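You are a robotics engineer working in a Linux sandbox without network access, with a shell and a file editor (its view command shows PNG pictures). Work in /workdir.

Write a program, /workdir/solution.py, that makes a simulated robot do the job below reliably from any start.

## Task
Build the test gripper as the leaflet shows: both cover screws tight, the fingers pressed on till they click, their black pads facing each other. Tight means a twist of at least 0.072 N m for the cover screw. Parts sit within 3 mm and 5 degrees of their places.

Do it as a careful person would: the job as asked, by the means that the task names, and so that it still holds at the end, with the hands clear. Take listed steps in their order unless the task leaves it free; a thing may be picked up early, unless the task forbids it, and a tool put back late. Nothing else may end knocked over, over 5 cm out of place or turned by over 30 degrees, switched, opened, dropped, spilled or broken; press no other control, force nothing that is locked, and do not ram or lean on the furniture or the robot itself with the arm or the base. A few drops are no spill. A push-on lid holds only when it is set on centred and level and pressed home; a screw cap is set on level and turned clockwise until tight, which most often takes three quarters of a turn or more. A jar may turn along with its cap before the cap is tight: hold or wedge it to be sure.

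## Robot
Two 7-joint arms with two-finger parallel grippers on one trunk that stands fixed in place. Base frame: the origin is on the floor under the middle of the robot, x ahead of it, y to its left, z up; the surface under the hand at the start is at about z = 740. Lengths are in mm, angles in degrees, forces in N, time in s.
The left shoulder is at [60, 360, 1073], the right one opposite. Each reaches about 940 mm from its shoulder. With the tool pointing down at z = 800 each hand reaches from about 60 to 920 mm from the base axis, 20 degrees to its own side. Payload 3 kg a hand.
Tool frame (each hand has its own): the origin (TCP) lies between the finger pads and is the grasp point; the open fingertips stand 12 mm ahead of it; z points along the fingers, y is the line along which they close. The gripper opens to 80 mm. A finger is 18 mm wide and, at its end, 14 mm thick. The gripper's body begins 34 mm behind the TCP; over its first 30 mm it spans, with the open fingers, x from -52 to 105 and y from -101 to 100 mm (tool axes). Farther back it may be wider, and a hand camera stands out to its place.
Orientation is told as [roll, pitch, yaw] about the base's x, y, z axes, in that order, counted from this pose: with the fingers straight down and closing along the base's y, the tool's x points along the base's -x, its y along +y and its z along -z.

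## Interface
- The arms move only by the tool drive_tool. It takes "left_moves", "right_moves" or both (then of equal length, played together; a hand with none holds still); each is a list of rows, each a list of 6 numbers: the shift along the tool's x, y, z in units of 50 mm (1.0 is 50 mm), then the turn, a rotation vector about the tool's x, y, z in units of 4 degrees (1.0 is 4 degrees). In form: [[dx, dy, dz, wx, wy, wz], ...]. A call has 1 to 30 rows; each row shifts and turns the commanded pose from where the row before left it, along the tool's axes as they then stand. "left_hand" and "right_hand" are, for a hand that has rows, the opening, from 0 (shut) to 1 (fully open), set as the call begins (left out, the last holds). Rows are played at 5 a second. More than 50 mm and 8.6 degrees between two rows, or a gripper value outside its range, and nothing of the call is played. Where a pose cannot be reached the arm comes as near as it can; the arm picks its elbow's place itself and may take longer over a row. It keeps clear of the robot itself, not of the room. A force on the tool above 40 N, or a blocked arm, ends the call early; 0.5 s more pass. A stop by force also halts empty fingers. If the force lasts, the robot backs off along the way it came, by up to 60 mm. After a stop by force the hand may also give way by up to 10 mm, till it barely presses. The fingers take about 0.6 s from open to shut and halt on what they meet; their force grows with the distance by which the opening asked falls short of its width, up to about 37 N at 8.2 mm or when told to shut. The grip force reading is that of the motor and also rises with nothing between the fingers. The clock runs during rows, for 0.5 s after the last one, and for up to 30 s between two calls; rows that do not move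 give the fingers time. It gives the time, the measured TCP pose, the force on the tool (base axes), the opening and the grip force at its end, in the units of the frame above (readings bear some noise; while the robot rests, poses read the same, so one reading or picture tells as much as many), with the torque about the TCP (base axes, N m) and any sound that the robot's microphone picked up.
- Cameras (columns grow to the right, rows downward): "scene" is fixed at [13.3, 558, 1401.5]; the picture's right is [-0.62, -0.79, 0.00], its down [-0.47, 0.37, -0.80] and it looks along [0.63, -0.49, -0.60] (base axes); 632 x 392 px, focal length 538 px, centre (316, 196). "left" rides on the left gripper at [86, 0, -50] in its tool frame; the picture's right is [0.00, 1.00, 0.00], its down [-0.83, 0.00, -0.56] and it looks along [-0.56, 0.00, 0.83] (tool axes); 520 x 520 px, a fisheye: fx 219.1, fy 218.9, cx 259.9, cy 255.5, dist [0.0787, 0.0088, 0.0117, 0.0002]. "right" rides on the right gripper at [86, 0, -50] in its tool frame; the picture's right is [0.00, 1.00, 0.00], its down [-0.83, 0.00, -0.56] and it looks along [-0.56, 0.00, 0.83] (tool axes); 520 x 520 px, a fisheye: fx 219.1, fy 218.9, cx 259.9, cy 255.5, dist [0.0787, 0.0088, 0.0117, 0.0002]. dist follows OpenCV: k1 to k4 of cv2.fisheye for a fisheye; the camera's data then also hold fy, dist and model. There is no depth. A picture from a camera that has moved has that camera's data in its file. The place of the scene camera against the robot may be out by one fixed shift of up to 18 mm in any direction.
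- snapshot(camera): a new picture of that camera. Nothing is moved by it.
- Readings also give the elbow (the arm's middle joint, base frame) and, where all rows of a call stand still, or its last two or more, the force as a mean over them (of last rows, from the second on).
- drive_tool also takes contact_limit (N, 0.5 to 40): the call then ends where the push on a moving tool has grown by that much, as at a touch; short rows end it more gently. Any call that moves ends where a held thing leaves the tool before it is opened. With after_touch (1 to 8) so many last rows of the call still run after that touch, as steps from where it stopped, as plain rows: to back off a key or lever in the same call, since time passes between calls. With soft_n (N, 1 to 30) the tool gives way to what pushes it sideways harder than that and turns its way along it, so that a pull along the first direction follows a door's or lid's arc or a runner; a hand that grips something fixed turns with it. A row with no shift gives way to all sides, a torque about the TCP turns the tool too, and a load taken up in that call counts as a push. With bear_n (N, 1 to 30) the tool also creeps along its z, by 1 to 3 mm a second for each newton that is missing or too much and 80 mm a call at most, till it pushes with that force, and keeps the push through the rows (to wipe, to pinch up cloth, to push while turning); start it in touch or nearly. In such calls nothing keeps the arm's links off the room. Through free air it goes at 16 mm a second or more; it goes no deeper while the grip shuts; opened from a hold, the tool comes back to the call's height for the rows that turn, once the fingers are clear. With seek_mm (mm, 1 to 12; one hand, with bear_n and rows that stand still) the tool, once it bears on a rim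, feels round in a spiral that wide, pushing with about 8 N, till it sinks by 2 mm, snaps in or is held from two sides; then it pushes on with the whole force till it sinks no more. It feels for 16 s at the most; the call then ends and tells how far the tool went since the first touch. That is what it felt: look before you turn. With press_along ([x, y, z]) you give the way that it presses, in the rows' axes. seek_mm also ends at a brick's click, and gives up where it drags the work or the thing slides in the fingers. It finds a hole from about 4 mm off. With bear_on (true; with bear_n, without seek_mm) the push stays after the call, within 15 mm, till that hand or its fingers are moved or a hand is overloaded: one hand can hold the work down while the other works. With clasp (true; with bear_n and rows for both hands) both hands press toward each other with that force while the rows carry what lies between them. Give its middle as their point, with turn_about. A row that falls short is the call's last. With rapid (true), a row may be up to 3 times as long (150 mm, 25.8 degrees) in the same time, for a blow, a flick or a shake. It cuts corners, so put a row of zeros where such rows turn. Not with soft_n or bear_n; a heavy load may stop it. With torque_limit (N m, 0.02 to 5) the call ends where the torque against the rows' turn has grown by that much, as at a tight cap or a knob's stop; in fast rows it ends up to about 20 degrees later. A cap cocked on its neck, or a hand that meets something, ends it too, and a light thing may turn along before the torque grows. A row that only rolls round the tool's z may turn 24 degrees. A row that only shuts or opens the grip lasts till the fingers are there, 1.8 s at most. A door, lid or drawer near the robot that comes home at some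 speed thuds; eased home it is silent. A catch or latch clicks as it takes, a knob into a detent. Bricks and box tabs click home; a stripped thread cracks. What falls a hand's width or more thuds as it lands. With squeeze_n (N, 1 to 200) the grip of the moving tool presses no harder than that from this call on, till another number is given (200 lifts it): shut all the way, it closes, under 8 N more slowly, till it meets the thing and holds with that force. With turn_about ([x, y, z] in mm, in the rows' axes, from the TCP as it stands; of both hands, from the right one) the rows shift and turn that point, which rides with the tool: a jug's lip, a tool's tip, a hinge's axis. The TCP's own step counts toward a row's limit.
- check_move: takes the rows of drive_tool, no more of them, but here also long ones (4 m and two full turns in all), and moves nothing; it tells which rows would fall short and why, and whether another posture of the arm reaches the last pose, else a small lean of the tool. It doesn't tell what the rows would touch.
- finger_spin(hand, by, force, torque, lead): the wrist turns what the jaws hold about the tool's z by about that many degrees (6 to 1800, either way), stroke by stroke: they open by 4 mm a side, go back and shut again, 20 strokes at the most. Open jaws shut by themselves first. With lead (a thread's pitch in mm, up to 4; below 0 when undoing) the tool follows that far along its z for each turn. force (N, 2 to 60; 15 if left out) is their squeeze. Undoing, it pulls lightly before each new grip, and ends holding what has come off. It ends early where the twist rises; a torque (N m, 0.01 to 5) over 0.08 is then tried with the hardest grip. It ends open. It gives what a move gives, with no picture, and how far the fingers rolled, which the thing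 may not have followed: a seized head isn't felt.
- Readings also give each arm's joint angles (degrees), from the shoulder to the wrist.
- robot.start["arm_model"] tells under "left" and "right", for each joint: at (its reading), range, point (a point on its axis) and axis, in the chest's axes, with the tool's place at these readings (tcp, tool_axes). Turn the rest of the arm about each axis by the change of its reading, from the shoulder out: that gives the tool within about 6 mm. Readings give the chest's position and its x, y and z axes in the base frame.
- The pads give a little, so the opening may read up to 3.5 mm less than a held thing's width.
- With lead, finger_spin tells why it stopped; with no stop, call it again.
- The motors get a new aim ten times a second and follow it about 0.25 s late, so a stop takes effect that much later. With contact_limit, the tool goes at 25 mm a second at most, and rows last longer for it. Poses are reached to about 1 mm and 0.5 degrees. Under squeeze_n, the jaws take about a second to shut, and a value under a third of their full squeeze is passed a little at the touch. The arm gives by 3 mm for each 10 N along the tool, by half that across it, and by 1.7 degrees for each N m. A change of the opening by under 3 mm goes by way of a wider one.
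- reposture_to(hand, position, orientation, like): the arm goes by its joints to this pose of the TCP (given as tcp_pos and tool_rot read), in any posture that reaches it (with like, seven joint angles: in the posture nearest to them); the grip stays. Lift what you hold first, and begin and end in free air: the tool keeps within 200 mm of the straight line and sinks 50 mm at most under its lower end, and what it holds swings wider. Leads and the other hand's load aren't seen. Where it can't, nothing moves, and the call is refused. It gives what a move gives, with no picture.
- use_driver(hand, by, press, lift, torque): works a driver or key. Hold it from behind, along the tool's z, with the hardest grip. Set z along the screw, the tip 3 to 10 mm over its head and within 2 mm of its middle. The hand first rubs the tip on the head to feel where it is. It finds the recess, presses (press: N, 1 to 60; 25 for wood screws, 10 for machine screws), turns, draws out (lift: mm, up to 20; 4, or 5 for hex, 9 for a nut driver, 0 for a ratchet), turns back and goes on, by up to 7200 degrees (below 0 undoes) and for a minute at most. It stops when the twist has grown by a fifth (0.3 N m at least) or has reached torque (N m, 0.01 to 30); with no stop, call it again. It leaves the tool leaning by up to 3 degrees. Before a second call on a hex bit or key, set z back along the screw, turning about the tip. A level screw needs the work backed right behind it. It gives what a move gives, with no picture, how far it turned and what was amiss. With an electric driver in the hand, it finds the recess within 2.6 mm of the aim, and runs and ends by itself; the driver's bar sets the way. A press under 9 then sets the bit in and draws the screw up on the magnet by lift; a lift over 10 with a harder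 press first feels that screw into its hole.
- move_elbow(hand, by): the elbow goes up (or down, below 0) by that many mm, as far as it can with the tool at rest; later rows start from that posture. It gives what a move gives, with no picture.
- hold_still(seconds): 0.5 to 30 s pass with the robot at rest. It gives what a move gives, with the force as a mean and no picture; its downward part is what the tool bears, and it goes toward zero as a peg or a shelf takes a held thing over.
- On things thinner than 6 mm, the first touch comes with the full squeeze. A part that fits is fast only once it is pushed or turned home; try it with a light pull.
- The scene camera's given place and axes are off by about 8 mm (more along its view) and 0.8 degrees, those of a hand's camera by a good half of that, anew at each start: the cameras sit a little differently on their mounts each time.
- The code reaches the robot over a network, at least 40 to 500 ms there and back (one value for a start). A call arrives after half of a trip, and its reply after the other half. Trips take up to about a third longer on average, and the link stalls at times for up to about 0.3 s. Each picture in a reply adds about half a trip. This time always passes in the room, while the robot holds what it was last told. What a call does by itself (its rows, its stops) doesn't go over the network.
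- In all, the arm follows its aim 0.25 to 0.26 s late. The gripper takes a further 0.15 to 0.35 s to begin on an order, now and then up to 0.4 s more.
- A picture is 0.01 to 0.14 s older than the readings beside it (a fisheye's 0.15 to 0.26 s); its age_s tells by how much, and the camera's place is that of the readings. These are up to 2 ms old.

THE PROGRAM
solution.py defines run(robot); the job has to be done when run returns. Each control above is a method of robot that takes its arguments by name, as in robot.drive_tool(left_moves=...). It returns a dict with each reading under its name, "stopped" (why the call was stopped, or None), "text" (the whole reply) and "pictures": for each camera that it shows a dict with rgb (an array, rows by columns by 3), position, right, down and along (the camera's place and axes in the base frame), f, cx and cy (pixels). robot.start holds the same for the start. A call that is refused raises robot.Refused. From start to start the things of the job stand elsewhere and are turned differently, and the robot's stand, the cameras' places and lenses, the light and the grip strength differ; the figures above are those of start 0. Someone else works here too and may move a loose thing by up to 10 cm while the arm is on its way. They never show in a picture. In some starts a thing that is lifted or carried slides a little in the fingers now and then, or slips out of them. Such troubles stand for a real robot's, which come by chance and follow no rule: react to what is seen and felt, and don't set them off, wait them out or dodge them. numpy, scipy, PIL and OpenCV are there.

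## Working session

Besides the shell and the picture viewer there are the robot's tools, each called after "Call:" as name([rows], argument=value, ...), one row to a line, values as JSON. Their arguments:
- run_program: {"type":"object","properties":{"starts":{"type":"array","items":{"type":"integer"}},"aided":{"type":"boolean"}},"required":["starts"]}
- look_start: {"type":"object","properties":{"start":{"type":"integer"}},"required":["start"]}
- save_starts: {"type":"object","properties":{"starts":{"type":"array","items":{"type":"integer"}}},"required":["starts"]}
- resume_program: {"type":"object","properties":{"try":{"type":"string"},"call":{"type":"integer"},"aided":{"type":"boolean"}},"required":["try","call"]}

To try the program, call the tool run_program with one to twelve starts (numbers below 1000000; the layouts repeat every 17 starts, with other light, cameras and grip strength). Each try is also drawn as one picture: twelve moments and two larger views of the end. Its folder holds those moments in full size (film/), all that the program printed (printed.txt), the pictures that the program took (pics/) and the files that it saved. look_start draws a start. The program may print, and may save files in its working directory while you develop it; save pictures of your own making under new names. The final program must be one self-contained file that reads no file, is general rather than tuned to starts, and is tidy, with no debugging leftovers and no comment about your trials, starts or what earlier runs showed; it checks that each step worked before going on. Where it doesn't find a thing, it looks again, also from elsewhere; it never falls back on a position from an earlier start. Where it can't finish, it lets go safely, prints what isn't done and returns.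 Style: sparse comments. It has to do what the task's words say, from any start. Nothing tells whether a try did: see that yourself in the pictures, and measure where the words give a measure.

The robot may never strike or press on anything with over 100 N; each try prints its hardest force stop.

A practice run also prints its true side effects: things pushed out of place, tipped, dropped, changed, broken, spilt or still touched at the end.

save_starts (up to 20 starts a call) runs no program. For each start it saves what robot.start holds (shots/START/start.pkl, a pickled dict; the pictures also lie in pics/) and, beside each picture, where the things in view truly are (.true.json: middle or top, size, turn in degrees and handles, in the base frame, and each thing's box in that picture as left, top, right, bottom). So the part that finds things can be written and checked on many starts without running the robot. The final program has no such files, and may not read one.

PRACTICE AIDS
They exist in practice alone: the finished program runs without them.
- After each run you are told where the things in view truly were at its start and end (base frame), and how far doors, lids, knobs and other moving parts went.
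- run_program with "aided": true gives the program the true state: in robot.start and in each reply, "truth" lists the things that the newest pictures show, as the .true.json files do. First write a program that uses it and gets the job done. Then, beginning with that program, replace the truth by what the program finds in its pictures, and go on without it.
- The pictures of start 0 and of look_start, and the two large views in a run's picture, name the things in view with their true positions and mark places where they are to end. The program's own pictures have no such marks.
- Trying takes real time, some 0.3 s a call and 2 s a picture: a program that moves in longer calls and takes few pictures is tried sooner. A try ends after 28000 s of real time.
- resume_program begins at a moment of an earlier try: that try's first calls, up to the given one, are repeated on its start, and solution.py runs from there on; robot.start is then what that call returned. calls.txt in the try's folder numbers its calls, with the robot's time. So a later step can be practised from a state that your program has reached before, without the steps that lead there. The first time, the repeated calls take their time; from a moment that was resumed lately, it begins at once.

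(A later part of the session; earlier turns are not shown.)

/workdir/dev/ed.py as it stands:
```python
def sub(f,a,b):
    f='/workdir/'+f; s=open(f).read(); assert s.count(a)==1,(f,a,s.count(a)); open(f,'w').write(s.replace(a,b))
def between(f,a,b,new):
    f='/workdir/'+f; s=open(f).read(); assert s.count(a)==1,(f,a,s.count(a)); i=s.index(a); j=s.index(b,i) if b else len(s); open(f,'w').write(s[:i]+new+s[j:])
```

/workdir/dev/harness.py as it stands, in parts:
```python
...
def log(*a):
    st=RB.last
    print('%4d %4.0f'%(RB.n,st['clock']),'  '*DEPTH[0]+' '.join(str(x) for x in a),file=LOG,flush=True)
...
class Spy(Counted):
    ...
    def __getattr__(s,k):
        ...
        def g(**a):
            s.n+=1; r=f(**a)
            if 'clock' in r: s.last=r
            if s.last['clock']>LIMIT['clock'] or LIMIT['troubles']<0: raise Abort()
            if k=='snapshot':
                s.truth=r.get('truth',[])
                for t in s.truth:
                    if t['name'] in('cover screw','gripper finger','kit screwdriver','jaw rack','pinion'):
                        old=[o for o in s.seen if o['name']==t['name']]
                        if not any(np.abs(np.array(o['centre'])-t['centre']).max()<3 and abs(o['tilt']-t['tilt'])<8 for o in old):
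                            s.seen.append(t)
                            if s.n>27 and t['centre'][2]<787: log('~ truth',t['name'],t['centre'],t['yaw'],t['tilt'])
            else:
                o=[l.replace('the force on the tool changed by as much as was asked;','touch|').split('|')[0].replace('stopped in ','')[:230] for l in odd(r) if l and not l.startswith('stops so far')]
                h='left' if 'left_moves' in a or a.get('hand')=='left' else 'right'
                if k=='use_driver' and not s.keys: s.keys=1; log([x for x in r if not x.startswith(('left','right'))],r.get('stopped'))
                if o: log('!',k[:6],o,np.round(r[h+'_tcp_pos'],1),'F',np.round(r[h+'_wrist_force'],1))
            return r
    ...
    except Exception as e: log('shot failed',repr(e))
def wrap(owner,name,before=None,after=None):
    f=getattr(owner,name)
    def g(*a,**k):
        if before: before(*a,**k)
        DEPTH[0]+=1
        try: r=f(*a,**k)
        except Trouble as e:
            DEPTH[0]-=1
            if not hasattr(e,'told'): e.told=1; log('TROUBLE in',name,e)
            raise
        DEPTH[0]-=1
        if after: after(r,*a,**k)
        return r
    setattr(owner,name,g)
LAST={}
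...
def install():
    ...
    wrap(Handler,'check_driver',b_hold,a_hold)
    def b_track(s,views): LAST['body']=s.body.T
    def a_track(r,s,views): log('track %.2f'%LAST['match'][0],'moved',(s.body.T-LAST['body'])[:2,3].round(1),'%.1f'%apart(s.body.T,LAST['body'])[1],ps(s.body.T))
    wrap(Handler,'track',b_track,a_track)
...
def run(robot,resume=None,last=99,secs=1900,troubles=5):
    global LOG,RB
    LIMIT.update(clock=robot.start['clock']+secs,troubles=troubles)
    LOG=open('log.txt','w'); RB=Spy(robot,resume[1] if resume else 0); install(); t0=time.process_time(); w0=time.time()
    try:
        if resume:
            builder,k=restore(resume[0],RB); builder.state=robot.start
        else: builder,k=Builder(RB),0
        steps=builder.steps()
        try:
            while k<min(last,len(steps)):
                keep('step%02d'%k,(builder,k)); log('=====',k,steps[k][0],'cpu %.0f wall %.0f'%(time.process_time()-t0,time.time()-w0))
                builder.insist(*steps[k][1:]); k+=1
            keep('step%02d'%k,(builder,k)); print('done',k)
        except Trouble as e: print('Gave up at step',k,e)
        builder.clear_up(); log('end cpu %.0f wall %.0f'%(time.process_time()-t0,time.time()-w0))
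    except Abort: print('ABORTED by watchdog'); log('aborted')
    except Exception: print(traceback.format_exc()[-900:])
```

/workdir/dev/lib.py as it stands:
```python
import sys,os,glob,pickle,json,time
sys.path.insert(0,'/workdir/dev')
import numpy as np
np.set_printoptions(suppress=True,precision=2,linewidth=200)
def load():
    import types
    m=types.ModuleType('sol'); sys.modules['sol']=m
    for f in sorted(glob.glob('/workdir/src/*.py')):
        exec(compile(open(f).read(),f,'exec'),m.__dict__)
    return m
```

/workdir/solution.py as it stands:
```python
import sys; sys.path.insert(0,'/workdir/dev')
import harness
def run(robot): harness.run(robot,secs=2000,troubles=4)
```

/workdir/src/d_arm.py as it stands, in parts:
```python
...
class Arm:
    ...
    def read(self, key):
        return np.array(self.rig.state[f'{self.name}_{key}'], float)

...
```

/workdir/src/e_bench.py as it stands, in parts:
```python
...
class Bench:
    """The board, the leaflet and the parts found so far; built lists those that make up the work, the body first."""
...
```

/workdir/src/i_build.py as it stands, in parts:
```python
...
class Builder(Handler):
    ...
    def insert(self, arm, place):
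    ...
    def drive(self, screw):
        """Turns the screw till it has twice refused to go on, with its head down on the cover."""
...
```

```bash
cd /workdir/dev; cat > /tmp/e.py <<'EOF'
from ed import *
sub('dev/harness.py',"""                if o: log('!',k[:6]""","""                if k=='use_driver' and 'turned' not in r: r['turned']=float(r['text'].split('turned:')[1].split()[0]); log('NO KEY turned')
                if o: log('!',k[:6]""")
EOF
PYTHONPATH=. python /tmp/e.py; cat > /workdir/dev/build.py <<'EOF'
import glob
open('/workdir/solution.py','w').write(''.join(open(f).read() for f in sorted(glob.glob('/workdir/src/*.py'))))
EOF
cat > /workdir/dev/stub.py <<'EOF'
import sys
sys.path.insert(0,'/workdir/dev')
import harness
def run(robot): harness.run(robot,secs=2300,troubles=5)
EOF
cp stub.py ../solution.py; cat mock.py; python -c "import harness"; python -m pyflakes --version
```

```text
from tools import *
class Mock:
    class Refused(Exception): pass
    def __init__(s,i):
        s.start=pickle.load(open(f'/workdir/shots/{i}/start.pkl','rb')); s.state=dict(s.start); s.truth=start_truth(i); s.calls=0
        s.T={h:pose(s.start[h+'_tcp_pos'],DOWN) for h in HANDS}
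    def reply(s,dt):
        s.calls+=1; s.state=dict(s.state,clock=s.state['clock']+dt,stopped=None,text='',truth=s.truth)
        for h,T in s.T.items():
            s.state[h+'_tcp_pos']=T[:3,3].tolist(); s.state[h+'_tool_rot']=Rotation.from_matrix(T[:3,:3]@DOWN).as_euler('xyz',degrees=True).tolist()
        return s.state
    def drive_tool(s,**k):
        for h in HANDS:
            rows=k.get(h+'_moves')
            if rows:
                n=len(rows); assert n<=30
                for r in np.array(rows):
                    assert np.linalg.norm(r[:3])<=1.0001 and (np.linalg.norm(r[3:])*4<=8.6 or np.abs(r[:5]).max()<1e-6),r
                    s.T[h]=nudged(s.T[h],np.r_[r[:3]*50,np.radians(r[3:]*4)])
                if h+'_hand' in k: s.state[h+'_finger_gap']=80*k[h+'_hand']
        return s.reply(.2*n+.7)
    def hold_still(s,seconds): return s.reply(seconds+.2)
    def snapshot(s,camera): return s.reply(.3)
python3.13: No module named pyflakes
```

Call:
run_program(starts=[20,21,22,26,30,31], aided=true)

```text
start 20: the program ran to its end; ended at 170 s after 115 calls; force stops 0; side effects: none; picture: runs/027_start20/film.png
truly, at the start (base frame, mm): gripper body middle [581.0, -82.0, 776.0], turned -179.0 degrees; pinion middle [417.0, -7.0, 755.0], turned 103.0 degrees; red cover middle [627.0, -304.0, 761.0], turned -90.0 degrees; jaw rack middle [674.0, 124.0, 767.0], turned 103.0 degrees; jaw rack middle [743.0, -36.0, 757.0], turned 72.0 degrees; gripper finger middle [380.0, 81.0, 783.0], turned 12.0 degrees; cover screw middle [384.0, -16.0, 759.0], turned 46.0 degrees; gripper finger middle [438.0, 194.0, 783.0], turned -129.0 degrees; cover screw middle [413.0, -87.0, 759.0], turned -17.0 degrees; kit screwdriver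 middle [457.0, -274.0, 765.0], turned -90.0 degrees; gripper kit board middle [531.0, -104.0, 749.0], turned -90.0 degrees
truly, at the end (base frame, mm): gripper body middle [557.0, 0.0, 776.0], turned 180.0 degrees; pinion middle [557.0, 0.0, 789.0], turned 58.0 degrees; red cover middle [627.0, -304.0, 761.0], turned -90.0 degrees; jaw rack middle [674.0, 124.0, 767.0], turned 103.0 degrees; jaw rack middle [743.0, -36.0, 757.0], turned 72.0 degrees; gripper finger middle [380.0, 81.0, 783.0], turned 12.0 degrees; cover screw middle [384.0, -16.0, 759.0], turned 46.0 degrees; gripper finger middle [438.0, 194.0, 783.0], turned -129.0 degrees; cover screw middle [413.0, -87.0, 759.0], turned -17.0 degrees; gripper kit board middle [531.0, -104.0, 749.0], turned -90.0 degrees; kit screwdriver middle [457.0, -274.0, 765.0], turned -90.0 degrees; leaflet middle [918.0, -5.0, 873.0], turned -91.0 degrees
Traceback (most recent call last):
  File "/workdir/dev/harness.py", line 128, in run
    builder.insist(*steps[k][1:]); k+=1
    ~~~~~~~~~~~~~~^^^^^^^^^^^^^^^
  File "/workdir/src/i_build.py", line 29, in insist
    return step(*arguments)
  File "/workdir/dev/harness.py", line 52, in g
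    try: r=f(*a,**k)
           ~^^^^^^^^
  File "/workdir/src/i_build.py", line 110, in mount
    self.confirm(arm, self.let_go(arm, self.body.T @ place), place)
    ~~~~~~~~~~~~^^^^^^^^^^^^^^^^^^^^^^^^^^^^^^^^^^^^^^^^^^^^^^^^^^^
  File "/workdir/src/i_build.py", line 149, in confirm
    self.track(views, FAINT)
    ~~~~~~~~~~^^^^^^^^^^^^^^
  File "/workdir/dev/harness.py", line 50, in g
    if before: before(*a,**k)
               ~~~~~~^^^^^^^^
TypeError: install.<locals>.b_track() takes 2 positional arguments but 3 were given

start 21: the program ran to its end; ended at 181 s after 114 calls; force stops 0; side effects: none; picture: runs/027_start21/film.png
truly, at the start (base frame, mm): gripper body middle [756.0, -113.0, 776.0], turned -90.0 degrees; pinion middle [686.0, -21.0, 755.0], turned -105.0 degrees; red cover middle [808.0, -312.0, 761.0], turned -90.0 degrees; jaw rack middle [650.0, -115.0, 767.0], turned -42.0 degrees; jaw rack middle [765.0, 2.0, 767.0], turned 105.0 degrees; gripper finger middle [863.0, 45.0, 783.0], turned 0.0 degrees; cover screw middle [794.0, -206.0, 759.0], turned 95.0 degrees; gripper finger middle [559.0, 38.0, 783.0], turned -37.0 degrees; cover screw middle [830.0, -86.0, 759.0], turned -71.0 degrees; kit screwdriver middle [637.0, -284.0, 765.0], turned -90.0 degrees; gripper kit board middle [711.0, -113.0, 749.0], turned -90.0 degrees
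truly, at the end (base frame, mm): gripper body middle [610.0, 110.0, 776.0], turned -60.0 degrees; pinion middle [610.0, 110.0, 789.0], turned -132.0 degrees; red cover middle [808.0, -312.0, 761.0], turned -90.0 degrees; jaw rack middle [650.0, -115.0, 767.0], turned -42.0 degrees; jaw rack middle [765.0, 2.0, 767.0], turned 105.0 degrees; gripper finger middle [863.0, 45.0, 783.0], turned 0.0 degrees; cover screw middle [794.0, -206.0, 759.0], turned 95.0 degrees; gripper finger middle [559.0, 38.0, 783.0], turned -37.0 degrees; cover screw middle [830.0, -86.0, 759.0], turned -71.0 degrees; gripper kit board middle [711.0, -113.0, 749.0], turned -90.0 degrees; kit screwdriver middle [637.0, -284.0, 765.0], turned -90.0 degrees
Traceback (most recent call last):
  File "/workdir/dev/harness.py", line 128, in run
    builder.insist(*steps[k][1:]); k+=1
    ~~~~~~~~~~~~~~^^^^^^^^^^^^^^^
  File "/workdir/src/i_build.py", line 29, in insist
    return step(*arguments)
  File "/workdir/dev/harness.py", line 52, in g
    try: r=f(*a,**k)
           ~^^^^^^^^
  File "/workdir/src/i_build.py", line 110, in mount
    self.confirm(arm, self.let_go(arm, self.body.T @ place), place)
    ~~~~~~~~~~~~^^^^^^^^^^^^^^^^^^^^^^^^^^^^^^^^^^^^^^^^^^^^^^^^^^^
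  File "/workdir/src/i_build.py", line 149, in confirm
    self.track(views, FAINT)
    ~~~~~~~~~~^^^^^^^^^^^^^^
  File "/workdir/dev/harness.py", line 50, in g
    if before: before(*a,**k)
               ~~~~~~^^^^^^^^
TypeError: install.<locals>.b_track() takes 2 positional arguments but 3 were given

start 22: the program ran to its end; ended at 175 s after 116 calls; force stops 0; side effects: none; picture: runs/027_start22/film.png
truly, at the start (base frame, mm): gripper body middle [644.0, -150.0, 776.0], turned -22.0 degrees; pinion middle [527.0, 116.0, 755.0], turned -10.0 degrees; red cover middle [675.0, -304.0, 761.0], turned -91.0 degrees; jaw rack middle [530.0, -25.0, 767.0], turned 30.0 degrees; jaw rack middle [684.0, 182.0, 767.0], turned -33.0 degrees; gripper finger middle [457.0, 18.0, 783.0], turned -127.0 degrees; gripper finger middle [578.0, 256.0, 773.0], turned 137.0 degrees; cover screw middle [740.0, -95.0, 759.0], turned 150.0 degrees; kit screwdriver middle [505.0, -272.0, 765.0], turned -91.0 degrees; gripper kit board middle [582.0, -103.0, 749.0], turned -91.0 degrees; leaflet middle [947.0, -116.0, 873.0], turned -99.0 degrees
truly, at the end (base frame, mm): gripper body middle [625.0, 23.0, 776.0], turned -60.0 degrees; pinion middle [625.0, 23.0, 789.0], turned 6.0 degrees; red cover middle [675.0, -304.0, 761.0], turned -91.0 degrees; jaw rack middle [530.0, -25.0, 767.0], turned 30.0 degrees; jaw rack middle [684.0, 182.0, 767.0], turned -33.0 degrees; gripper finger middle [457.0, 18.0, 783.0], turned -127.0 degrees; cover screw middle [746.0, -142.0, 749.0], turned 23.0 degrees; gripper finger middle [578.0, 256.0, 773.0], turned 137.0 degrees; cover screw middle [740.0, -95.0, 759.0], turned 150.0 degrees; gripper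 kit board middle [582.0, -103.0, 749.0], turned -91.0 degrees; kit screwdriver middle [505.0, -272.0, 765.0], turned -91.0 degrees; leaflet middle [947.0, -116.0, 873.0], turned -99.0 degrees
Traceback (most recent call last):
  File "/workdir/dev/harness.py", line 128, in run
    builder.insist(*steps[k][1:]); k+=1
    ~~~~~~~~~~~~~~^^^^^^^^^^^^^^^
  File "/workdir/src/i_build.py", line 29, in insist
    return step(*arguments)
  File "/workdir/dev/harness.py", line 52, in g
    try: r=f(*a,**k)
           ~^^^^^^^^
  File "/workdir/src/i_build.py", line 110, in mount
    self.confirm(arm, self.let_go(arm, self.body.T @ place), place)
    ~~~~~~~~~~~~^^^^^^^^^^^^^^^^^^^^^^^^^^^^^^^^^^^^^^^^^^^^^^^^^^^
  File "/workdir/src/i_build.py", line 149, in confirm
    self.track(views, FAINT)
    ~~~~~~~~~~^^^^^^^^^^^^^^
  File "/workdir/dev/harness.py", line 50, in g
    if before: before(*a,**k)
               ~~~~~~^^^^^^^^
TypeError: install.<locals>.b_track() takes 2 positional arguments but 3 were given

start 26: the program ran to its end; ended at 185 s after 115 calls; force stops 0; side effects: none; picture: runs/027_start26/film.png
truly, at the start (base frame, mm): gripper body middle [631.0, -73.0, 776.0], turned 66.0 degrees; pinion middle [387.0, 117.0, 755.0], turned 132.0 degrees; red cover middle [583.0, -248.0, 761.0], turned -89.0 degrees; jaw rack middle [396.0, -7.0, 767.0], turned -135.0 degrees; jaw rack middle [584.0, 78.0, 767.0], turned 138.0 degrees; gripper finger middle [511.0, 300.0, 773.0], turned 132.0 degrees; gripper finger middle [577.0, 310.0, 751.0], turned 60.0 degrees; cover screw middle [364.0, -82.0, 759.0], turned 148.0 degrees; kit screwdriver middle [413.0, -220.0, 765.0], turned -89.0 degrees; gripper kit board middle [486.0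, -49.0, 749.0], turned -89.0 degrees
truly, at the end (base frame, mm): gripper body middle [520.0, -56.0, 776.0], turned 30.0 degrees; pinion middle [519.0, -56.0, 789.0], turned 136.0 degrees; red cover middle [583.0, -248.0, 761.0], turned -89.0 degrees; jaw rack middle [396.0, -7.0, 767.0], turned -135.0 degrees; jaw rack middle [584.0, 78.0, 767.0], turned 138.0 degrees; gripper finger middle [511.0, 300.0, 773.0], turned 132.0 degrees; cover screw middle [665.0, -248.0, 749.0], turned 80.0 degrees; gripper finger middle [577.0, 310.0, 751.0], turned 60.0 degrees; cover screw middle [364.0, -82.0, 759.0], turned 148.0 degrees; gripper kit board middle [486.0, -49.0, 749.0], turned -89.0 degrees; kit screwdriver middle [413.0, -220.0, 765.0], turned -89.0 degrees; leaflet middle [852.0, 44.0, 873.0], turned -90.0 degrees
Traceback (most recent call last):
  File "/workdir/dev/harness.py", line 128, in run
    builder.insist(*steps[k][1:]); k+=1
    ~~~~~~~~~~~~~~^^^^^^^^^^^^^^^
  File "/workdir/src/i_build.py", line 29, in insist
    return step(*arguments)
  File "/workdir/dev/harness.py", line 52, in g
    try: r=f(*a,**k)
           ~^^^^^^^^
  File "/workdir/src/i_build.py", line 110, in mount
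    self.confirm(arm, self.let_go(arm, self.body.T @ place), place)
    ~~~~~~~~~~~~^^^^^^^^^^^^^^^^^^^^^^^^^^^^^^^^^^^^^^^^^^^^^^^^^^^
  File "/workdir/src/i_build.py", line 149, in confirm
    self.track(views, FAINT)
    ~~~~~~~~~~^^^^^^^^^^^^^^
  File "/workdir/dev/harness.py", line 50, in g
    if before: before(*a,**k)
               ~~~~~~^^^^^^^^
TypeError: install.<locals>.b_track() takes 2 positional arguments but 3 were given

start 30: the program ran to its end; ended at 187 s after 117 calls; force stops 0; side effects: none; picture: runs/027_start30/film.png
truly, at the start (base frame, mm): gripper body middle [675.0, -1.0, 772.0], turned 104.0 degrees; pinion middle [655.0, 256.0, 750.0], turned 90.0 degrees; red cover middle [589.0, -222.0, 761.0], turned -89.0 degrees; jaw rack middle [365.0, -13.0, 767.0], turned -87.0 degrees; jaw rack middle [523.0, 95.0, 767.0], turned -86.0 degrees; gripper finger middle [596.0, 334.0, 751.0], turned -12.0 degrees; cover screw middle [556.0, 27.0, 759.0], turned 10.0 degrees; gripper finger middle [374.0, 93.0, 783.0], turned 32.0 degrees; cover screw middle [505.0, -81.0, 759.0], turned 21.0 degrees; kit screwdriver middle [418.0, -195.0, 765.0], turned -89.0 degrees; leaflet middle [859.0, 37.0, 873.0], turned -85.0 degrees; gripper kit board middle [490.0, -23.0, 749.0], turned -89.0 degrees
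truly, at the end (base frame, mm): gripper body middle [394.0, 205.0, 776.0], turned 150.0 degrees; pinion middle [394.0, 205.0, 789.0], turned -47.0 degrees; red cover middle [589.0, -222.0, 761.0], turned -89.0 degrees; jaw rack middle [365.0, -13.0, 767.0], turned -87.0 degrees; jaw rack middle [523.0, 95.0, 767.0], turned -86.0 degrees; gripper finger middle [596.0, 334.0, 751.0], turned -12.0 degrees; cover screw middle [556.0, 27.0, 759.0], turned 10.0 degrees; gripper finger middle [374.0, 93.0, 783.0], turned 32.0 degrees; cover screw middle [505.0, -81.0, 759.0], turned 21.0 degrees; gripper kit board middle [490.0, -23.0, 749.0], turned -89.0 degrees; kit screwdriver middle [418.0, -195.0, 765.0], turned -89.0 degrees
Traceback (most recent call last):
  File "/workdir/dev/harness.py", line 128, in run
    builder.insist(*steps[k][1:]); k+=1
    ~~~~~~~~~~~~~~^^^^^^^^^^^^^^^
  File "/workdir/src/i_build.py", line 29, in insist
    return step(*arguments)
  File "/workdir/dev/harness.py", line 52, in g
    try: r=f(*a,**k)
           ~^^^^^^^^
  File "/workdir/src/i_build.py", line 110, in mount
    self.confirm(arm, self.let_go(arm, self.body.T @ place), place)
    ~~~~~~~~~~~~^^^^^^^^^^^^^^^^^^^^^^^^^^^^^^^^^^^^^^^^^^^^^^^^^^^
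  File "/workdir/src/i_build.py", line 149, in confirm
    self.track(views, FAINT)
    ~~~~~~~~~~^^^^^^^^^^^^^^
  File "/workdir/dev/harness.py", line 50, in g
    if before: before(*a,**k)
               ~~~~~~^^^^^^^^
TypeError: install.<locals>.b_track() takes 2 positional arguments but 3 were given

start 31: the program ran to its end; ended at 381 s after 173 calls; force stops 0; side effects: none; picture: runs/027_start31/film.png
truly, at the start (base frame, mm): gripper body middle [754.0, -136.0, 774.0], turned 158.0 degrees; pinion middle [509.0, 244.0, 750.0], turned -146.0 degrees; red cover middle [690.0, -277.0, 761.0], turned -91.0 degrees; jaw rack middle [656.0, 160.0, 767.0], turned -17.0 degrees; jaw rack middle [468.0, 20.0, 767.0], turned 81.0 degrees; gripper finger middle [526.0, 54.0, 783.0], turned 115.0 degrees; gripper finger middle [541.0, 159.0, 783.0], turned 167.0 degrees; cover screw middle [723.0, -6.0, 759.0], turned -33.0 degrees; kit screwdriver middle [521.0, -246.0, 765.0], turned -91.0 degrees; gripper kit board middle [597.0, -76.0, 749.0], turned -91.0 degrees
truly, at the end (base frame, mm): gripper body middle [505.0, -76.0, 776.0], turned -180.0 degrees; pinion middle [514.0, 73.0, 755.0], turned 150.0 degrees; red cover middle [690.0, -277.0, 761.0], turned -91.0 degrees; jaw rack middle [656.0, 160.0, 767.0], turned -17.0 degrees; jaw rack middle [468.0, 20.0, 767.0], turned 81.0 degrees; gripper finger middle [526.0, 54.0, 783.0], turned 115.0 degrees; gripper finger middle [541.0, 159.0, 783.0], turned 167.0 degrees; cover screw middle [723.0, -6.0, 759.0], turned -33.0 degrees; gripper kit board middle [597.0, -76.0, 749.0], turned -91.0 degrees; kit screwdriver middle [521.0, -246.0, 765.0], turned -91.0 degrees
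the left arm did not get there: stopped in row 17 (left hand): the held thing left the tool; the commanded pose is now the measured one; trying again
there is no way to take hold of the pinion; trying again
there is no way to take hold of the pinion; trying again
there is no way to take hold of the pinion; trying again
there is no way to take hold of the pinion; trying again
there is no way to take hold of the pinion; trying again
ABORTED by watchdog
```

```bash
cd /workdir/dev; cat > /tmp/e.py <<'EOF'
from ed import *
sub('dev/harness.py',"def b_track(s,views): LAST","def b_track(s,views,*a): LAST")
sub('dev/harness.py',"def a_track(r,s,views): log","def a_track(r,s,views,*a): log")
sub('dev/harness.py',"        if before: before(*a,**k)\n","        if before: safe(before,*a,**k)\n")
sub('dev/harness.py',"        if after: after(r,*a,**k)\n","        if after: safe(after,r,*a,**k)\n")
sub('dev/harness.py',"def wrap(owner","def safe(f,*a,**k):\n    try: f(*a,**k)\n    except Exception as e: log('hook failed',f.__name__,repr(e))\ndef wrap(owner")
sub('dev/harness.py',"except Exception: print(traceback.format_exc()[-900:])","except Exception: log(traceback.format_exc()); print('CRASH',traceback.format_exc()[-100:])")
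EOF
PYTHONPATH=. python /tmp/e.py; cut -c1-200 ../runs/027_start31/log.txt | head -60; grep -h "plan body\|plan pinion\|rearrange" ../runs/027_start{20,21,22,26,30}/log.txt
```

```text
   0    0 survey ((270, 90), (-70, 130), 0, (64, 56), 200)
  26   40 tuned [('left', array([ 5.36,  5.26, -3.37,  0.25,  0.1 ,  0.09])), ('right', array([ 5.02, -0.57, -4.03, -0.17, -0.03, -0.12]))] level 749.49
  26   40   tuned [('left', array([ 5.33,  5.16, -3.33,  0.18,  0.11,  0.07])), ('right', array([ 5.05, -0.72, -3.94, -0.26, -0.06, -0.15]))] level 749.65
  26   40 discover 8 [('body', [754, -136, 771]), ('cover', [690, -278, 761]), ('screwdriver', [520, -245, 762]), ('finger', [526, 53, 783]), ('finger', [541, 159, 783]), ('pinion', [509, 243, 751]), 
  26   40 ===== 0 stand the body ready cpu 18 wall 75
  32   68       locate body 0.70 [ 755.79 -135.84  794.21] yaw 157.7 tilt 4.9 err [ 0.1  0.2 -0. ] true yaw 158 tilt 5
  32   68     plan body right price 8.1 grip 0 w54 open 70 lean 5>0 [506.05 -75.73 795.65] yaw 180.0 tilt 0.0
  44   91       hover 0.76 [ 0.3 -0.3  0. ] off [ 0.   0.3 -1. ]
  45   93       grasped right 54.0
  79  161   tuned [('left', array([ 5.5 ,  5.18, -3.34,  0.2 ,  0.05,  0.11])), ('right', array([ 5.1 , -0.52, -4.06, -0.15, -0.01, -0.06]))] level 749.58
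  79  161 ===== 1 put the pinion in cpu 22 wall 191
  86  175       locate pinion 0.78 [509.07 240.37 746.24] yaw -87.3 tilt 38.0 err [-0.1 -0.2  0.6] true yaw -146 tilt 36
  86  175   plan pinion left price 8.1 grip 0 w21 open 37 lean 38>0 [505.24 -75.72 784.13] yaw 104.9 tilt 0.0
  96  194     hover 0.76 [ 0.   0.3 -0. ] off [-0.   0.1 -0.5]
  97  196     grasped left 18.4
 100  204     ! drive_ ['heard: thud', 'row 17 (left hand): the held thing left the tool; the commanded pose is now the measured one'] [505.7  39.6 852. ] F [-0.2 -1.   0.5]
 100  204   TROUBLE in insert the left arm did not get there: stopped in row 17 (left hand): the held thing left the tool; the commanded pose is now the measured one
 100  204   recover
 106  214     look_round
 109  219       ~ truth pinion [514.0, 73.0, 755.0] 150.0 0
 115  235       discover 3 [('pinion', [514, 73, 756])] n 10
 121  246       locate pinion 0.78 [513.41  72.65 750.32] yaw 1.2 tilt 0.0 err [-0.6 -0.4  0.8] true yaw 150 tilt 0
 121  246   plan pinion None None
 121  246   rearrange
 121  246       plan pinion None None
 121  246     TROUBLE in bring there is no way to take hold of the pinion
 121  246   recover
 133  274       locate pinion 0.76 [513.67  72.77 750.38] yaw -9.5 tilt 0.0 err [-0.3 -0.2  0.9] true yaw 150 tilt 0
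 133  274   plan pinion None None
 133  274   rearrange
 133  274       plan pinion None None
 133  274     TROUBLE in bring there is no way to take hold of the pinion
 133  274   recover
 146  309       locate pinion 0.73 [513.43  72.86 750.28] yaw -7.9 tilt 0.0 err [-0.6 -0.1  0.8] true yaw 150 tilt 0
 146  309   plan pinion None None
 146  309   rearrange
 146  309       plan pinion None None
 146  309     TROUBLE in bring there is no way to take hold of the pinion
 146  309   recover
 158  340       locate pinion 0.77 [513.55  72.78 750.45] yaw -6.9 tilt 0.0 err [-0.5 -0.2  0.9] true yaw 150 tilt 0
 158  340   plan pinion None None
 158  340   rearrange
 158  340       plan pinion None None
 158  340     TROUBLE in bring there is no way to take hold of the pinion
 158  340   recover
 172  373       locate pinion 0.76 [513.52  72.8  750.61] yaw -9.4 tilt 0.0 err [-0.5 -0.2  1.1] true yaw 150 tilt 0
 172  373   plan pinion None None
 172  373   rearrange
 172  373       plan pinion None None
 172  373     TROUBLE in bring there is no way to take hold of the pinion
 172  373   recover
 173  381     aborted
  32   52     plan body right price 3.1 grip 0 w54 open 70 lean 0>0 [558.15   0.85 795.56] yaw 0.0 tilt 0.0
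  83  128   plan pinion left price 3.9 grip 0 w21 open 37 lean 0>0 [557.46   0.41 784.11] yaw -45.4 tilt 0.0
  32   55     plan body right price 18.2 grip 0 w54 open 70 lean 0>0 [610.87 109.8  795.56] yaw 120.0 tilt 0.0
  85  140   plan pinion left price 3.8 grip 0 w21 open 37 lean 0>0 [610.04 109.82 783.97] yaw -30.3 tilt 0.0
  32   52     plan body right price 9.8 grip 0 w54 open 70 lean 0>0 [625.26  22.2  795.6 ] yaw 120.0 tilt 0.0
  85  135   plan pinion left price 3.8 grip 0 w21 open 37 lean 0>0 [624.86  22.92 784.23] yaw 15.3 tilt 0.0
  32   57     plan body right price 4.5 grip 0 w54 open 70 lean 0>0 [520.49 -55.95 796.03] yaw 30.0 tilt 0.0
  80  136   plan pinion right price 5.1 grip 0 w21 open 37 lean 0>0 [519.51 -55.79 784.28] yaw -0.3 tilt 0.0
  32   53     plan body right price 12.1 grip 2 w54 open 70 lean 8>0 [394.44 205.72 795.58] yaw 150.0 tilt 0.0
  83  138   plan pinion left price 12.3 grip 0 w21 open 37 lean 29>10 [393.41 204.43 784.06] yaw 44.9 tilt 0.0
```

```bash
cd /workdir/runs; grep -B3 -A1 "left the tool\|slipped\|thud" */log.txt | grep -v TROUBLE | cut -c1-210 | head -40; grep -l "left the tool" */printed.txt; cat ../dev/t_plan.py
```

```text
024_start12/log.txt- 268  469   plan cover right price 3.4 grip 0 w54 open 70 lean 0>0 [493.83  -3.36 795.98] yaw -0.2 tilt 0.0
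024_start12/log.txt- 276  483     hover 0.83 [0.  0.3 0. ] off [-0.2  0.1 -0.3]
024_start12/log.txt- 277  485     grasped right 53.2
024_start12/log.txt: 279  489     ! drive_ ['stopped in row 2 (right hand): the held thing left the tool; the commanded pose is now the measured one'] [ 674.7 -248.2  844.9] F [-0.7  0.7 -0.4]
024_start12/log.txt- 279  489 recover
--
024_start12/log.txt- 825 1360         hold screw 0.55 moved [0.1 0.2 0.3] [-0.2 21.3  0.2] gap 7.8 origin [18.5  0.2  5. ] err [ 0.2  2.5 -0.4] 
024_start12/log.txt- 826 1363         ! drive_ ['stopped in row 8 (left hand): the force on the tool changed by as much as was asked; the commanded pose now li'] [448.1 117.1 772.5] F [-0.1  0.7 -0.1]
024_start12/log.txt- 827 1365         ! drive_ ['stopped in row 5 (left hand): the force on the tool changed by as much as was asked; the commanded pose now li'] [447.2 116.9 770.5] F [-0.1  0.1  1.5]
024_start12/log.txt- 827 1365 recover
--
025_start3/log.txt-  92  147     hover 0.69 [-0.  -0.1  0. ] off [-0.2 -0.9  0.7]
025_start3/log.txt-  93  148     grasped left 18.6
025_start3/log.txt-  94  150     forced error [-0.8  1.6  0. ]
025_start3/log.txt:  96  153     ! drive_ ['row 7 (left hand): the held thing left the tool; the commanded pose is now the measured one'] [530.3   0.4 845.5] F [ 1.4  0.7 -1.7]
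025_start3/log.txt-  96  153 recover
--
026_start1/log.txt- 529  959     hover 0.59 [-1.6 -0.5 -0.1] off [ 0.5  1.1 -0.2]
026_start1/log.txt- 530  961     grasped right 31.2
026_start1/log.txt- 531  962   hand over from right
026_start1/log.txt: 533  968     ! drive_ ['row 15 (right hand): the held thing left the tool; the commanded pose is now the measured one'] [ 511.2 -163.   966.4] F [ 1.   0.4 -1.4]
026_start1/log.txt- 533  968   recover
--
027_start31/log.txt-  86  175   plan pinion left price 8.1 grip 0 w21 open 37 lean 38>0 [505.24 -75.72 784.13] yaw 104.9 tilt 0.0
027_start31/log.txt-  96  194     hover 0.76 [ 0.   0.3 -0. ] off [-0.   0.1 -0.5]
027_start31/log.txt-  97  196     grasped left 18.4
027_start31/log.txt: 100  204     ! drive_ ['heard: thud', 'row 17 (left hand): the held thing left the tool; the commanded pose is now the measured one'] [505.7  39.6 852. ] F [-0.2 -1.   0.5]
027_start31/log.txt- 100  204   recover
007_start3/printed.txt
024_start12/printed.txt
025_start3/printed.txt
026_start1/printed.txt
027_start31/printed.txt
from tools import *
from mock import Mock
def show(tag,part,plan,t0):
    if plan is None: print('   ',tag,part.middle.round(),'NO PLAN %.1fs'%(time.time()-t0)); return
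    s,e=part.T@plan.grip.T,plan.goal@plan.grip.T
    if plan.price>7 or time.time()-t0>3 or V: print('   ',tag,part.middle.round(),plan.arm.name,'price %.1f grip %.0f w%.0f open %.0f lean %.0f>%.0f tilt %.0f'%(plan.price,plan.grip.price,plan.grip.width,plan.opening,leaning(s[2,2]),leaning(e[2,2]),angle(plan.goal[:3,2],Z)),'%.1fs'%(time.time()-t0))
V=os.environ.get('V')
for i in map(int,sys.argv[1:]):
    d,b=tuned(i); B=Builder.__new__(Builder); Rig.__init__(B,Mock(i)); B.bench=b; arms=list(B.arms.values())
    b.parts=[p for p in b.parts if p.kind!='screw']
    for t in d['truth']:
        if t['name']=='cover screw':
            th=from_truth(t)
            if t['tilt']>45: th.T=pose(t['centre'],turn(Z,t['yaw'])@turn(Y,t['tilt']))@pose(-th.shape.middle)
            b.parts.append(th)
    def bring(part,goals):
        t0=time.time(); plan=choose(b,arms,part,goals,85); show('bring '+part.kind,part,plan,t0)
        if plan:
            part.T=plan.goal
            if part.kind!='screw' and min(angle(part.T[:3,2],Z),angle(part.T[:3,2],-Z))<25: part.T=standing(part.shape,part.middle*(1,1,0)+b.level*Z,turn(Z,heading(part.T[:3,0])))
        return part
    B.bring=bring
    body=b.loose('body')[0]
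    goals=B.workplaces(body)
    print('==',i,end=' '); bring(body,goals); b.built.append(body); print('body',ps(body.T),'room %.0f'%b.off_parts(pose(),[body],b.parts[1:],200))
    for name in ['pinion','rack','rack','cover','screw','screw','screwdriver','finger','finger']:
        for k in range(3):
            part=min(b.loose(name),key=lambda p:np.linalg.norm(p.middle-body.middle)); t0=time.time()
            if name=='screwdriver':
                plan=choose(b,[B.arms['right']],part,[(0,pose((520,-150,845),turn(Z,-90)))],95,[DRIVER_GRIPS['right']])
                if not plan or plan.price>24: show(name,part,plan,t0)
                break
            goals=[(0.0,T) for place in B.open_places(name) for T in twins(name,body.T@place)]
            plan=choose(b,arms,part,goals,STEEPEST.get(name,32)); show(name,part,plan,t0)
            if plan:
                part.T=plan.goal; b.built.append(part); break
            B.rearrange(part)
        else: b.parts.remove(part)
```

```bash
cd /workdir/dev; cp -r ../src /tmp/src_027; grep -n "work=True\|TERRACES\|\.hides(" ../src/*.py | cut -c1-150; cat t_find.py t_close.py; sed -n 60,100p tools.py
```

```text
../src/a_geom.py:179:        return found[~self.hides(self.points[found], eye)]
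../src/b_shapes.py:74:TERRACES = {'board': BOARD_BOXES, 'body': BODY_BOXES, 'cover': [box(-66, 66, -27, 27, 0, COVER_THICK)]}
../src/c_vision.py:159:            keep &= ~other.shape.hides(carry(back @ thing.place(view), P), carry(back, camera[:3, 3]), other.fringe)
../src/e_bench.py:61:        for thing in [self.board] + [p for p in self.built if work and p.kind in TERRACES]:
../src/e_bench.py:63:            for solid in TERRACES[thing.kind]:
../src/e_bench.py:92:                hidden |= other.shape.hides(carry(back, P), carry(back, eye), other.fringe)
../src/e_bench.py:120:                shown &= ~other.shape.hides(carry(back, beyond), carry(back, eye), 1.0 if other.hand else 4.0)
../src/e_bench.py:136:        downhill = -(around * self.ground(spot + around, work=True)[:, None]).sum(0)
../src/e_bench.py:145:        even = np.ptp(self.ground(spot + grid(reach + shape.radius, reach + shape.radius, 8), work=True)) == 0
../src/e_bench.py:153:                lifts = self.ground(feet + tried[:, None], -1.2, work=True) - feet[:, 2]
../src/e_bench.py:157:                                self.ground(middle + tried, work=True) - feet[:, 2].min())
../src/e_bench.py:228:                hidden |= other.shape.hides(carry(back, P), carry(back, eye))
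../src/h_hands.py:54:        spot[2] = bench.ground(spot[None], work=True)[0]
from tools import *
def compare(p,truth):
    c=carry(p.T,p.shape.middle)+(p.T[:3,2]*2.7 if p.kind=='body' else 0); k='driver' if p.kind=='screwdriver' else p.kind
    t=min((t for t in truth if KIND[t['name']]==k),key=lambda t:np.linalg.norm(c-t['centre']))
    sp=KINDS[p.kind].spins; dy=(heading(p.T[:3,0])-t['yaw']+180/sp)%(360/sp)-180/sp if sp<9 else 0
    if k=='driver': dy=(heading(-p.T[:3,2])-t['yaw']+180)%360-180
    tilt=angle(p.T[:3,2],Z); return c-t['centre'],dy,tilt,t['tilt']
if __name__=='__main__':
  for i in map(int,sys.argv[1:]):
    d=data(i); t0=time.time(); b=Bench(d['start']); vs=d['survey']; b.tune(vs); t1=time.time(); b.discover(vs)
    bt=[t for t in d['truth'] if 'board' in t['name']][0]
    print('== %d'%i,'board',(b.board.T[:3,3]-bt['centre']-[0,0,1]).round(1),'n',len(b.parts),'t %.1f %.1f'%(t1-t0,time.time()-t1))
    for p in b.parts:
        e,dy,tilt,tt=compare(p,d['truth'])
        if np.linalg.norm(e)>3.5 or (abs(dy)>6 and tt<45) or (abs(tilt-tt)>6 and p.kind!='screwdriver'): print('    ',p.kind,carry(p.T,p.shape.middle).round(),'err',e.round(1),'dyaw %.0f tilt %.0f true %s'%(dy,tilt,tt))
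    keep(f'/tmp/bench{i}',(b,[v.camera.error for v in d['start']],[v.camera.grey for v in d['start']]))
from t_find import *
kinds=sys.argv[1].split(','); O=[]; R={}
for i in map(int,sys.argv[2:]):
    d,b=tuned(i)
    for k,t,vs in d['close']:
        k='screwdriver' if k=='driver' else k
        if k not in kinds and kinds!=['all']: continue
        c=np.array(t['centre']); old=min((p for p in b.parts if p.kind==k),key=lambda p:np.linalg.norm(carry(p.T,p.shape.middle)-c))
        spot=carry(old.T,KINDS[k].mark) if np.linalg.norm(carry(old.T,old.shape.middle)-c)<12 else c
        r,p=b.locate(vs,k,spot+[2,-2,0],10,old); 
        if p is None: print(i,k,'none'); continue
        e,dy,tilt,tt=compare(p,d['truth']); R.setdefault(k,[]).append(np.r_[r,e,dy if tt<45 else 0,tilt if tt==0 else 0])
        bad=np.linalg.norm(e*(1,1,k!='screwdriver'))>1.8 or (abs(dy)>3 and tt<45) or (abs(tilt-tt)>3 and k!='screwdriver') or r<.45
        if bad: print(i,k,c,'r %.2f'%r,'err',e.round(1),'dyaw %.0f tilt %.0f true %s'%(dy,tilt,tt))
        if bad or tt>45 and k!='screwdriver': O+=[(v,p) for v in vs]
for k,r in R.items(): r=np.array(r); print(k,'rating',np.percentile(r[:,0],[0,20,50]),'mean',r[:,1:].mean(0),'sd',r[:,1:].std(0))
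if O: overlay(O[:32],'/tmp/c_%s.png'%kinds[0],8,240,pad=14)
    return U(open(path,'rb')).load()
def edge_report(pairs,span=2.5,least=20,others=lambda v:()):
    S=pairs[0][1].shape; acc={}
    for v,tt in pairs:
        sh=outline(v,tt,others(v))[0]; o=constraints(v,tt,others(v),span)
        if o is None: continue
        P,m,w=o; T=inverse(v.pose)@tt.place(v); C=carry(T,P); r=(C*m).sum(1); mo=m@T[:3,:3]
        for i,k in enumerate(sh):
            tg=S.tangents[k]; tg=tg*np.sign(tg[np.abs(tg).argmax()]); foot=S.points[k]-tg*(S.points[k]@tg)
            acc.setdefault((tuple(tg.round(2)+0.),tuple(foot.round(1)+0.)),[]).append(np.r_[mo[i],r[i],w[i]])
    for key in sorted(acc):
        a=np.array(acc[key])
        if len(a)<least: continue
        w=a[:,4].copy();d=np.zeros(3)
        for _ in range(8):
            ww=w/(1+((a[:,:3]@d+a[:,3])/.3)**2); d=-np.linalg.solve(a[:,:3].T@(a[:,:3]*ww[:,None])+np.eye(3)*.5,a[:,:3].T@(a[:,3]*ww))
        print('  dir',np.array(key[0]),'at',np.array(key[1]),'d',d,'n',len(a),'w %.2f'%(ww.mean()))
def start_views(i):
    st=pickle.load(open(f'/workdir/shots/{i}/start.pkl','rb'))
    class Rb: start=st
    rig=Rig(Rb); return rig,{c:rig.view(c,p) for c,p in st['pictures'].items()}
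def start_truth(i):
    th={}
    for f in glob.glob(f'/workdir/shots/{i}/pics/*.true.json'):
        for t in json.load(open(f))['things']: th[(t['name'],tuple(t['centre']))]=t
    return list(th.values())
def data(i): return restore(glob.glob(f'/workdir/runs/02[23]_start{i}/data.pkl')[0])
KIND={'gripper body':'body','pinion':'pinion','red cover':'cover','jaw rack':'rack','gripper finger':'finger','cover screw':'screw','kit screwdriver':'driver','gripper kit board':'board','leaflet':'leaflet'}
Camera.grey=np.full(3,130.)
def tuned(i):
    d=data(i); b,errs,greys=restore(f'/tmp/bench{i}.pkl')
    for v,e,g in zip(d['start'],errs,greys): v.camera.error=e; v.camera.grey=g
    return d,b
_data=data
def data(i):
    d=_data(i)
    for v in d['start']+d['survey']+[v for c in d['close'] for v in c[2]]:
        v.hands=[p for n in HANDS for p in hand_parts(n,v.gaps[n],BROW if n==v.camera.name else PALM)]
    return d
```

```bash
cd /workdir/dev; nproc; (time python t_find.py $(seq 0 16)) > /tmp/find_before.txt 2>&1; (time python t_close.py all $(seq 0 16)) > /tmp/close_before.txt 2>&1; cat /tmp/find_before.txt /tmp/close_before.txt | cut -c1-150
```

```text
2
== 0 board [-0.3 -0.3 -0.4] n 10 t 1.3 17.6
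== 1 board [-0.  -0.3 -0.5] n 10 t 1.4 13.1
     screwdriver [ 477. -298.  760.] err [-2.1  0.9 -5. ] dyaw -1 tilt 85 true 0
     screw [ 726. -231.  743.] err [ 4.4 -2.   0. ] dyaw 0 tilt 81 true 80
== 2 board [ 0.  -0.1 -0.6] n 10 t 1.3 13.4
     screwdriver [ 476. -326.  760.] err [-1.8  0.3 -5. ] dyaw -1 tilt 85 true 0
== 3 board [-0.2 -0.1 -0.5] n 10 t 1.3 9.8
     screwdriver [ 455. -274.  760.] err [-1.9  0.1 -4.8] dyaw -1 tilt 85 true 0
== 4 board [-0.5 -0.2 -0.5] n 10 t 1.4 8.8
     screwdriver [ 636. -283.  760.] err [-1.5  1.  -4.7] dyaw -1 tilt 85 true 0
== 5 board [-0.1 -0.4 -0.3] n 10 t 1.3 13.0
== 6 board [-0.4 -0.7 -0.6] n 10 t 1.3 7.3
== 7 board [-0.3 -0.1 -0.4] n 10 t 1.3 8.3
== 8 board [-0.3  0.1 -0.5] n 10 t 1.3 8.1
== 9 board [-0.1 -0.7 -0.2] n 10 t 1.5 12.0
== 10 board [-0.3  0.1 -0.5] n 10 t 1.2 9.0
== 11 board [-0.5 -0.1 -0.4] n 10 t 1.3 13.1
     screw [ 754. -112.  758.] err [-2.7 -0.3 -0.7] dyaw 0 tilt 180 true 0
== 12 board [-0.1 -0.3 -0.4] n 10 t 1.4 20.2
== 13 board [-0.  -0.7 -0.5] n 10 t 1.6 13.5
     screwdriver [ 416. -194.  760.] err [-1.7  0.7 -4.9] dyaw -1 tilt 85 true 0
== 14 board [ 0.3 -0.2 -0.5] n 10 t 1.6 12.2
== 15 board [-0.2 -0.4 -0.4] n 10 t 1.5 14.4
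     screwdriver [ 612. -211.  760.] err [-1.8  0.1 -4.7] dyaw -2 tilt 85 true 0
== 16 board [-0.4 -0.3 -0.5] n 10 t 1.6 9.7

real	3m48.167s
user	4m7.329s
sys	0m0.392s
0 screw [536.  55. 759.] r 0.44 err [-0.9 -0.8 -0.4] dyaw 0 tilt 0 true 0
1 screw [ 722. -229.  743.] r 0.32 err [0.6 2.5 0.1] dyaw 0 tilt 81 true 80
3 screwdriver [ 457. -274.  765.] r 0.38 err [-1.5  0.4 -2.2] dyaw -2 tilt 87 true 0
5 screw [ 746. -142.  749.] r 0.54 err [-1.8  0.7 -0.4] dyaw 0 tilt 0 true 0
9 screw [364. -83. 759.] r 0.42 err [-1.2  1.6 -0.1] dyaw 0 tilt 0 true 0
13 pinion [655. 255. 750.] r 0.74 err [0.7 0.9 0.2] dyaw 0 tilt 28 true 35
14 pinion [509. 244. 750.] r 0.76 err [-0.9 -0.3  0.9] dyaw 0 tilt 41 true 36
14 screw [764. -48. 749.] r 0.43 err [ 0.4 -0.1 -0.4] dyaw 0 tilt 0 true 0
15 screw [626. -56. 759.] r 0.41 err [ 0.1 -0.8 -0.2] dyaw 0 tilt 0 true 0
15 screw [ 784. -149.  759.] r 0.37 err [-0.6  0.5 -0.7] dyaw 0 tilt 0 true 0
16 screw [483. -15. 759.] r 0.38 err [ 0.4 -0.8 -0.6] dyaw 0 tilt 0 true 0
finger rating [0.59 0.66 0.69] mean [-0.18  0.04 -0.04  0.14  0.14] sd [0.34 0.34 0.24 1.15 0.09]
rack rating [0.56 0.6  0.64] mean [-0.09 -0.02 -0.21 -0.13  0.17] sd [0.38 0.4  0.35 0.48 0.3 ]
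screw rating [0.32 0.45 0.53] mean [-0.02  0.14 -0.4   0.    0.03] sd [0.72 0.79 0.22 0.   0.02]
pinion rating [0.7  0.74 0.79] mean [-0.09  0.02  0.53  0.    0.02] sd [0.46 0.4  0.25 0.   0.01]
body rating [0.71 0.76 0.77] mean [ 0.15  0.01 -0.33  0.16  0.16] sd [0.29 0.36 0.14 0.25 0.11]
screwdriver rating [0.38 0.47 0.49] mean [-0.27  0.28 -2.16 -0.53 87.03] sd [0.51 0.32 0.49 0.41 0.09]
cover rating [0.74 0.78 0.82] mean [0.19 0.06 0.12 0.06 0.14] sd [0.3  0.3  0.31 0.25 0.05]

real	2m5.651s
user	2m6.234s
sys	0m0.580s
```

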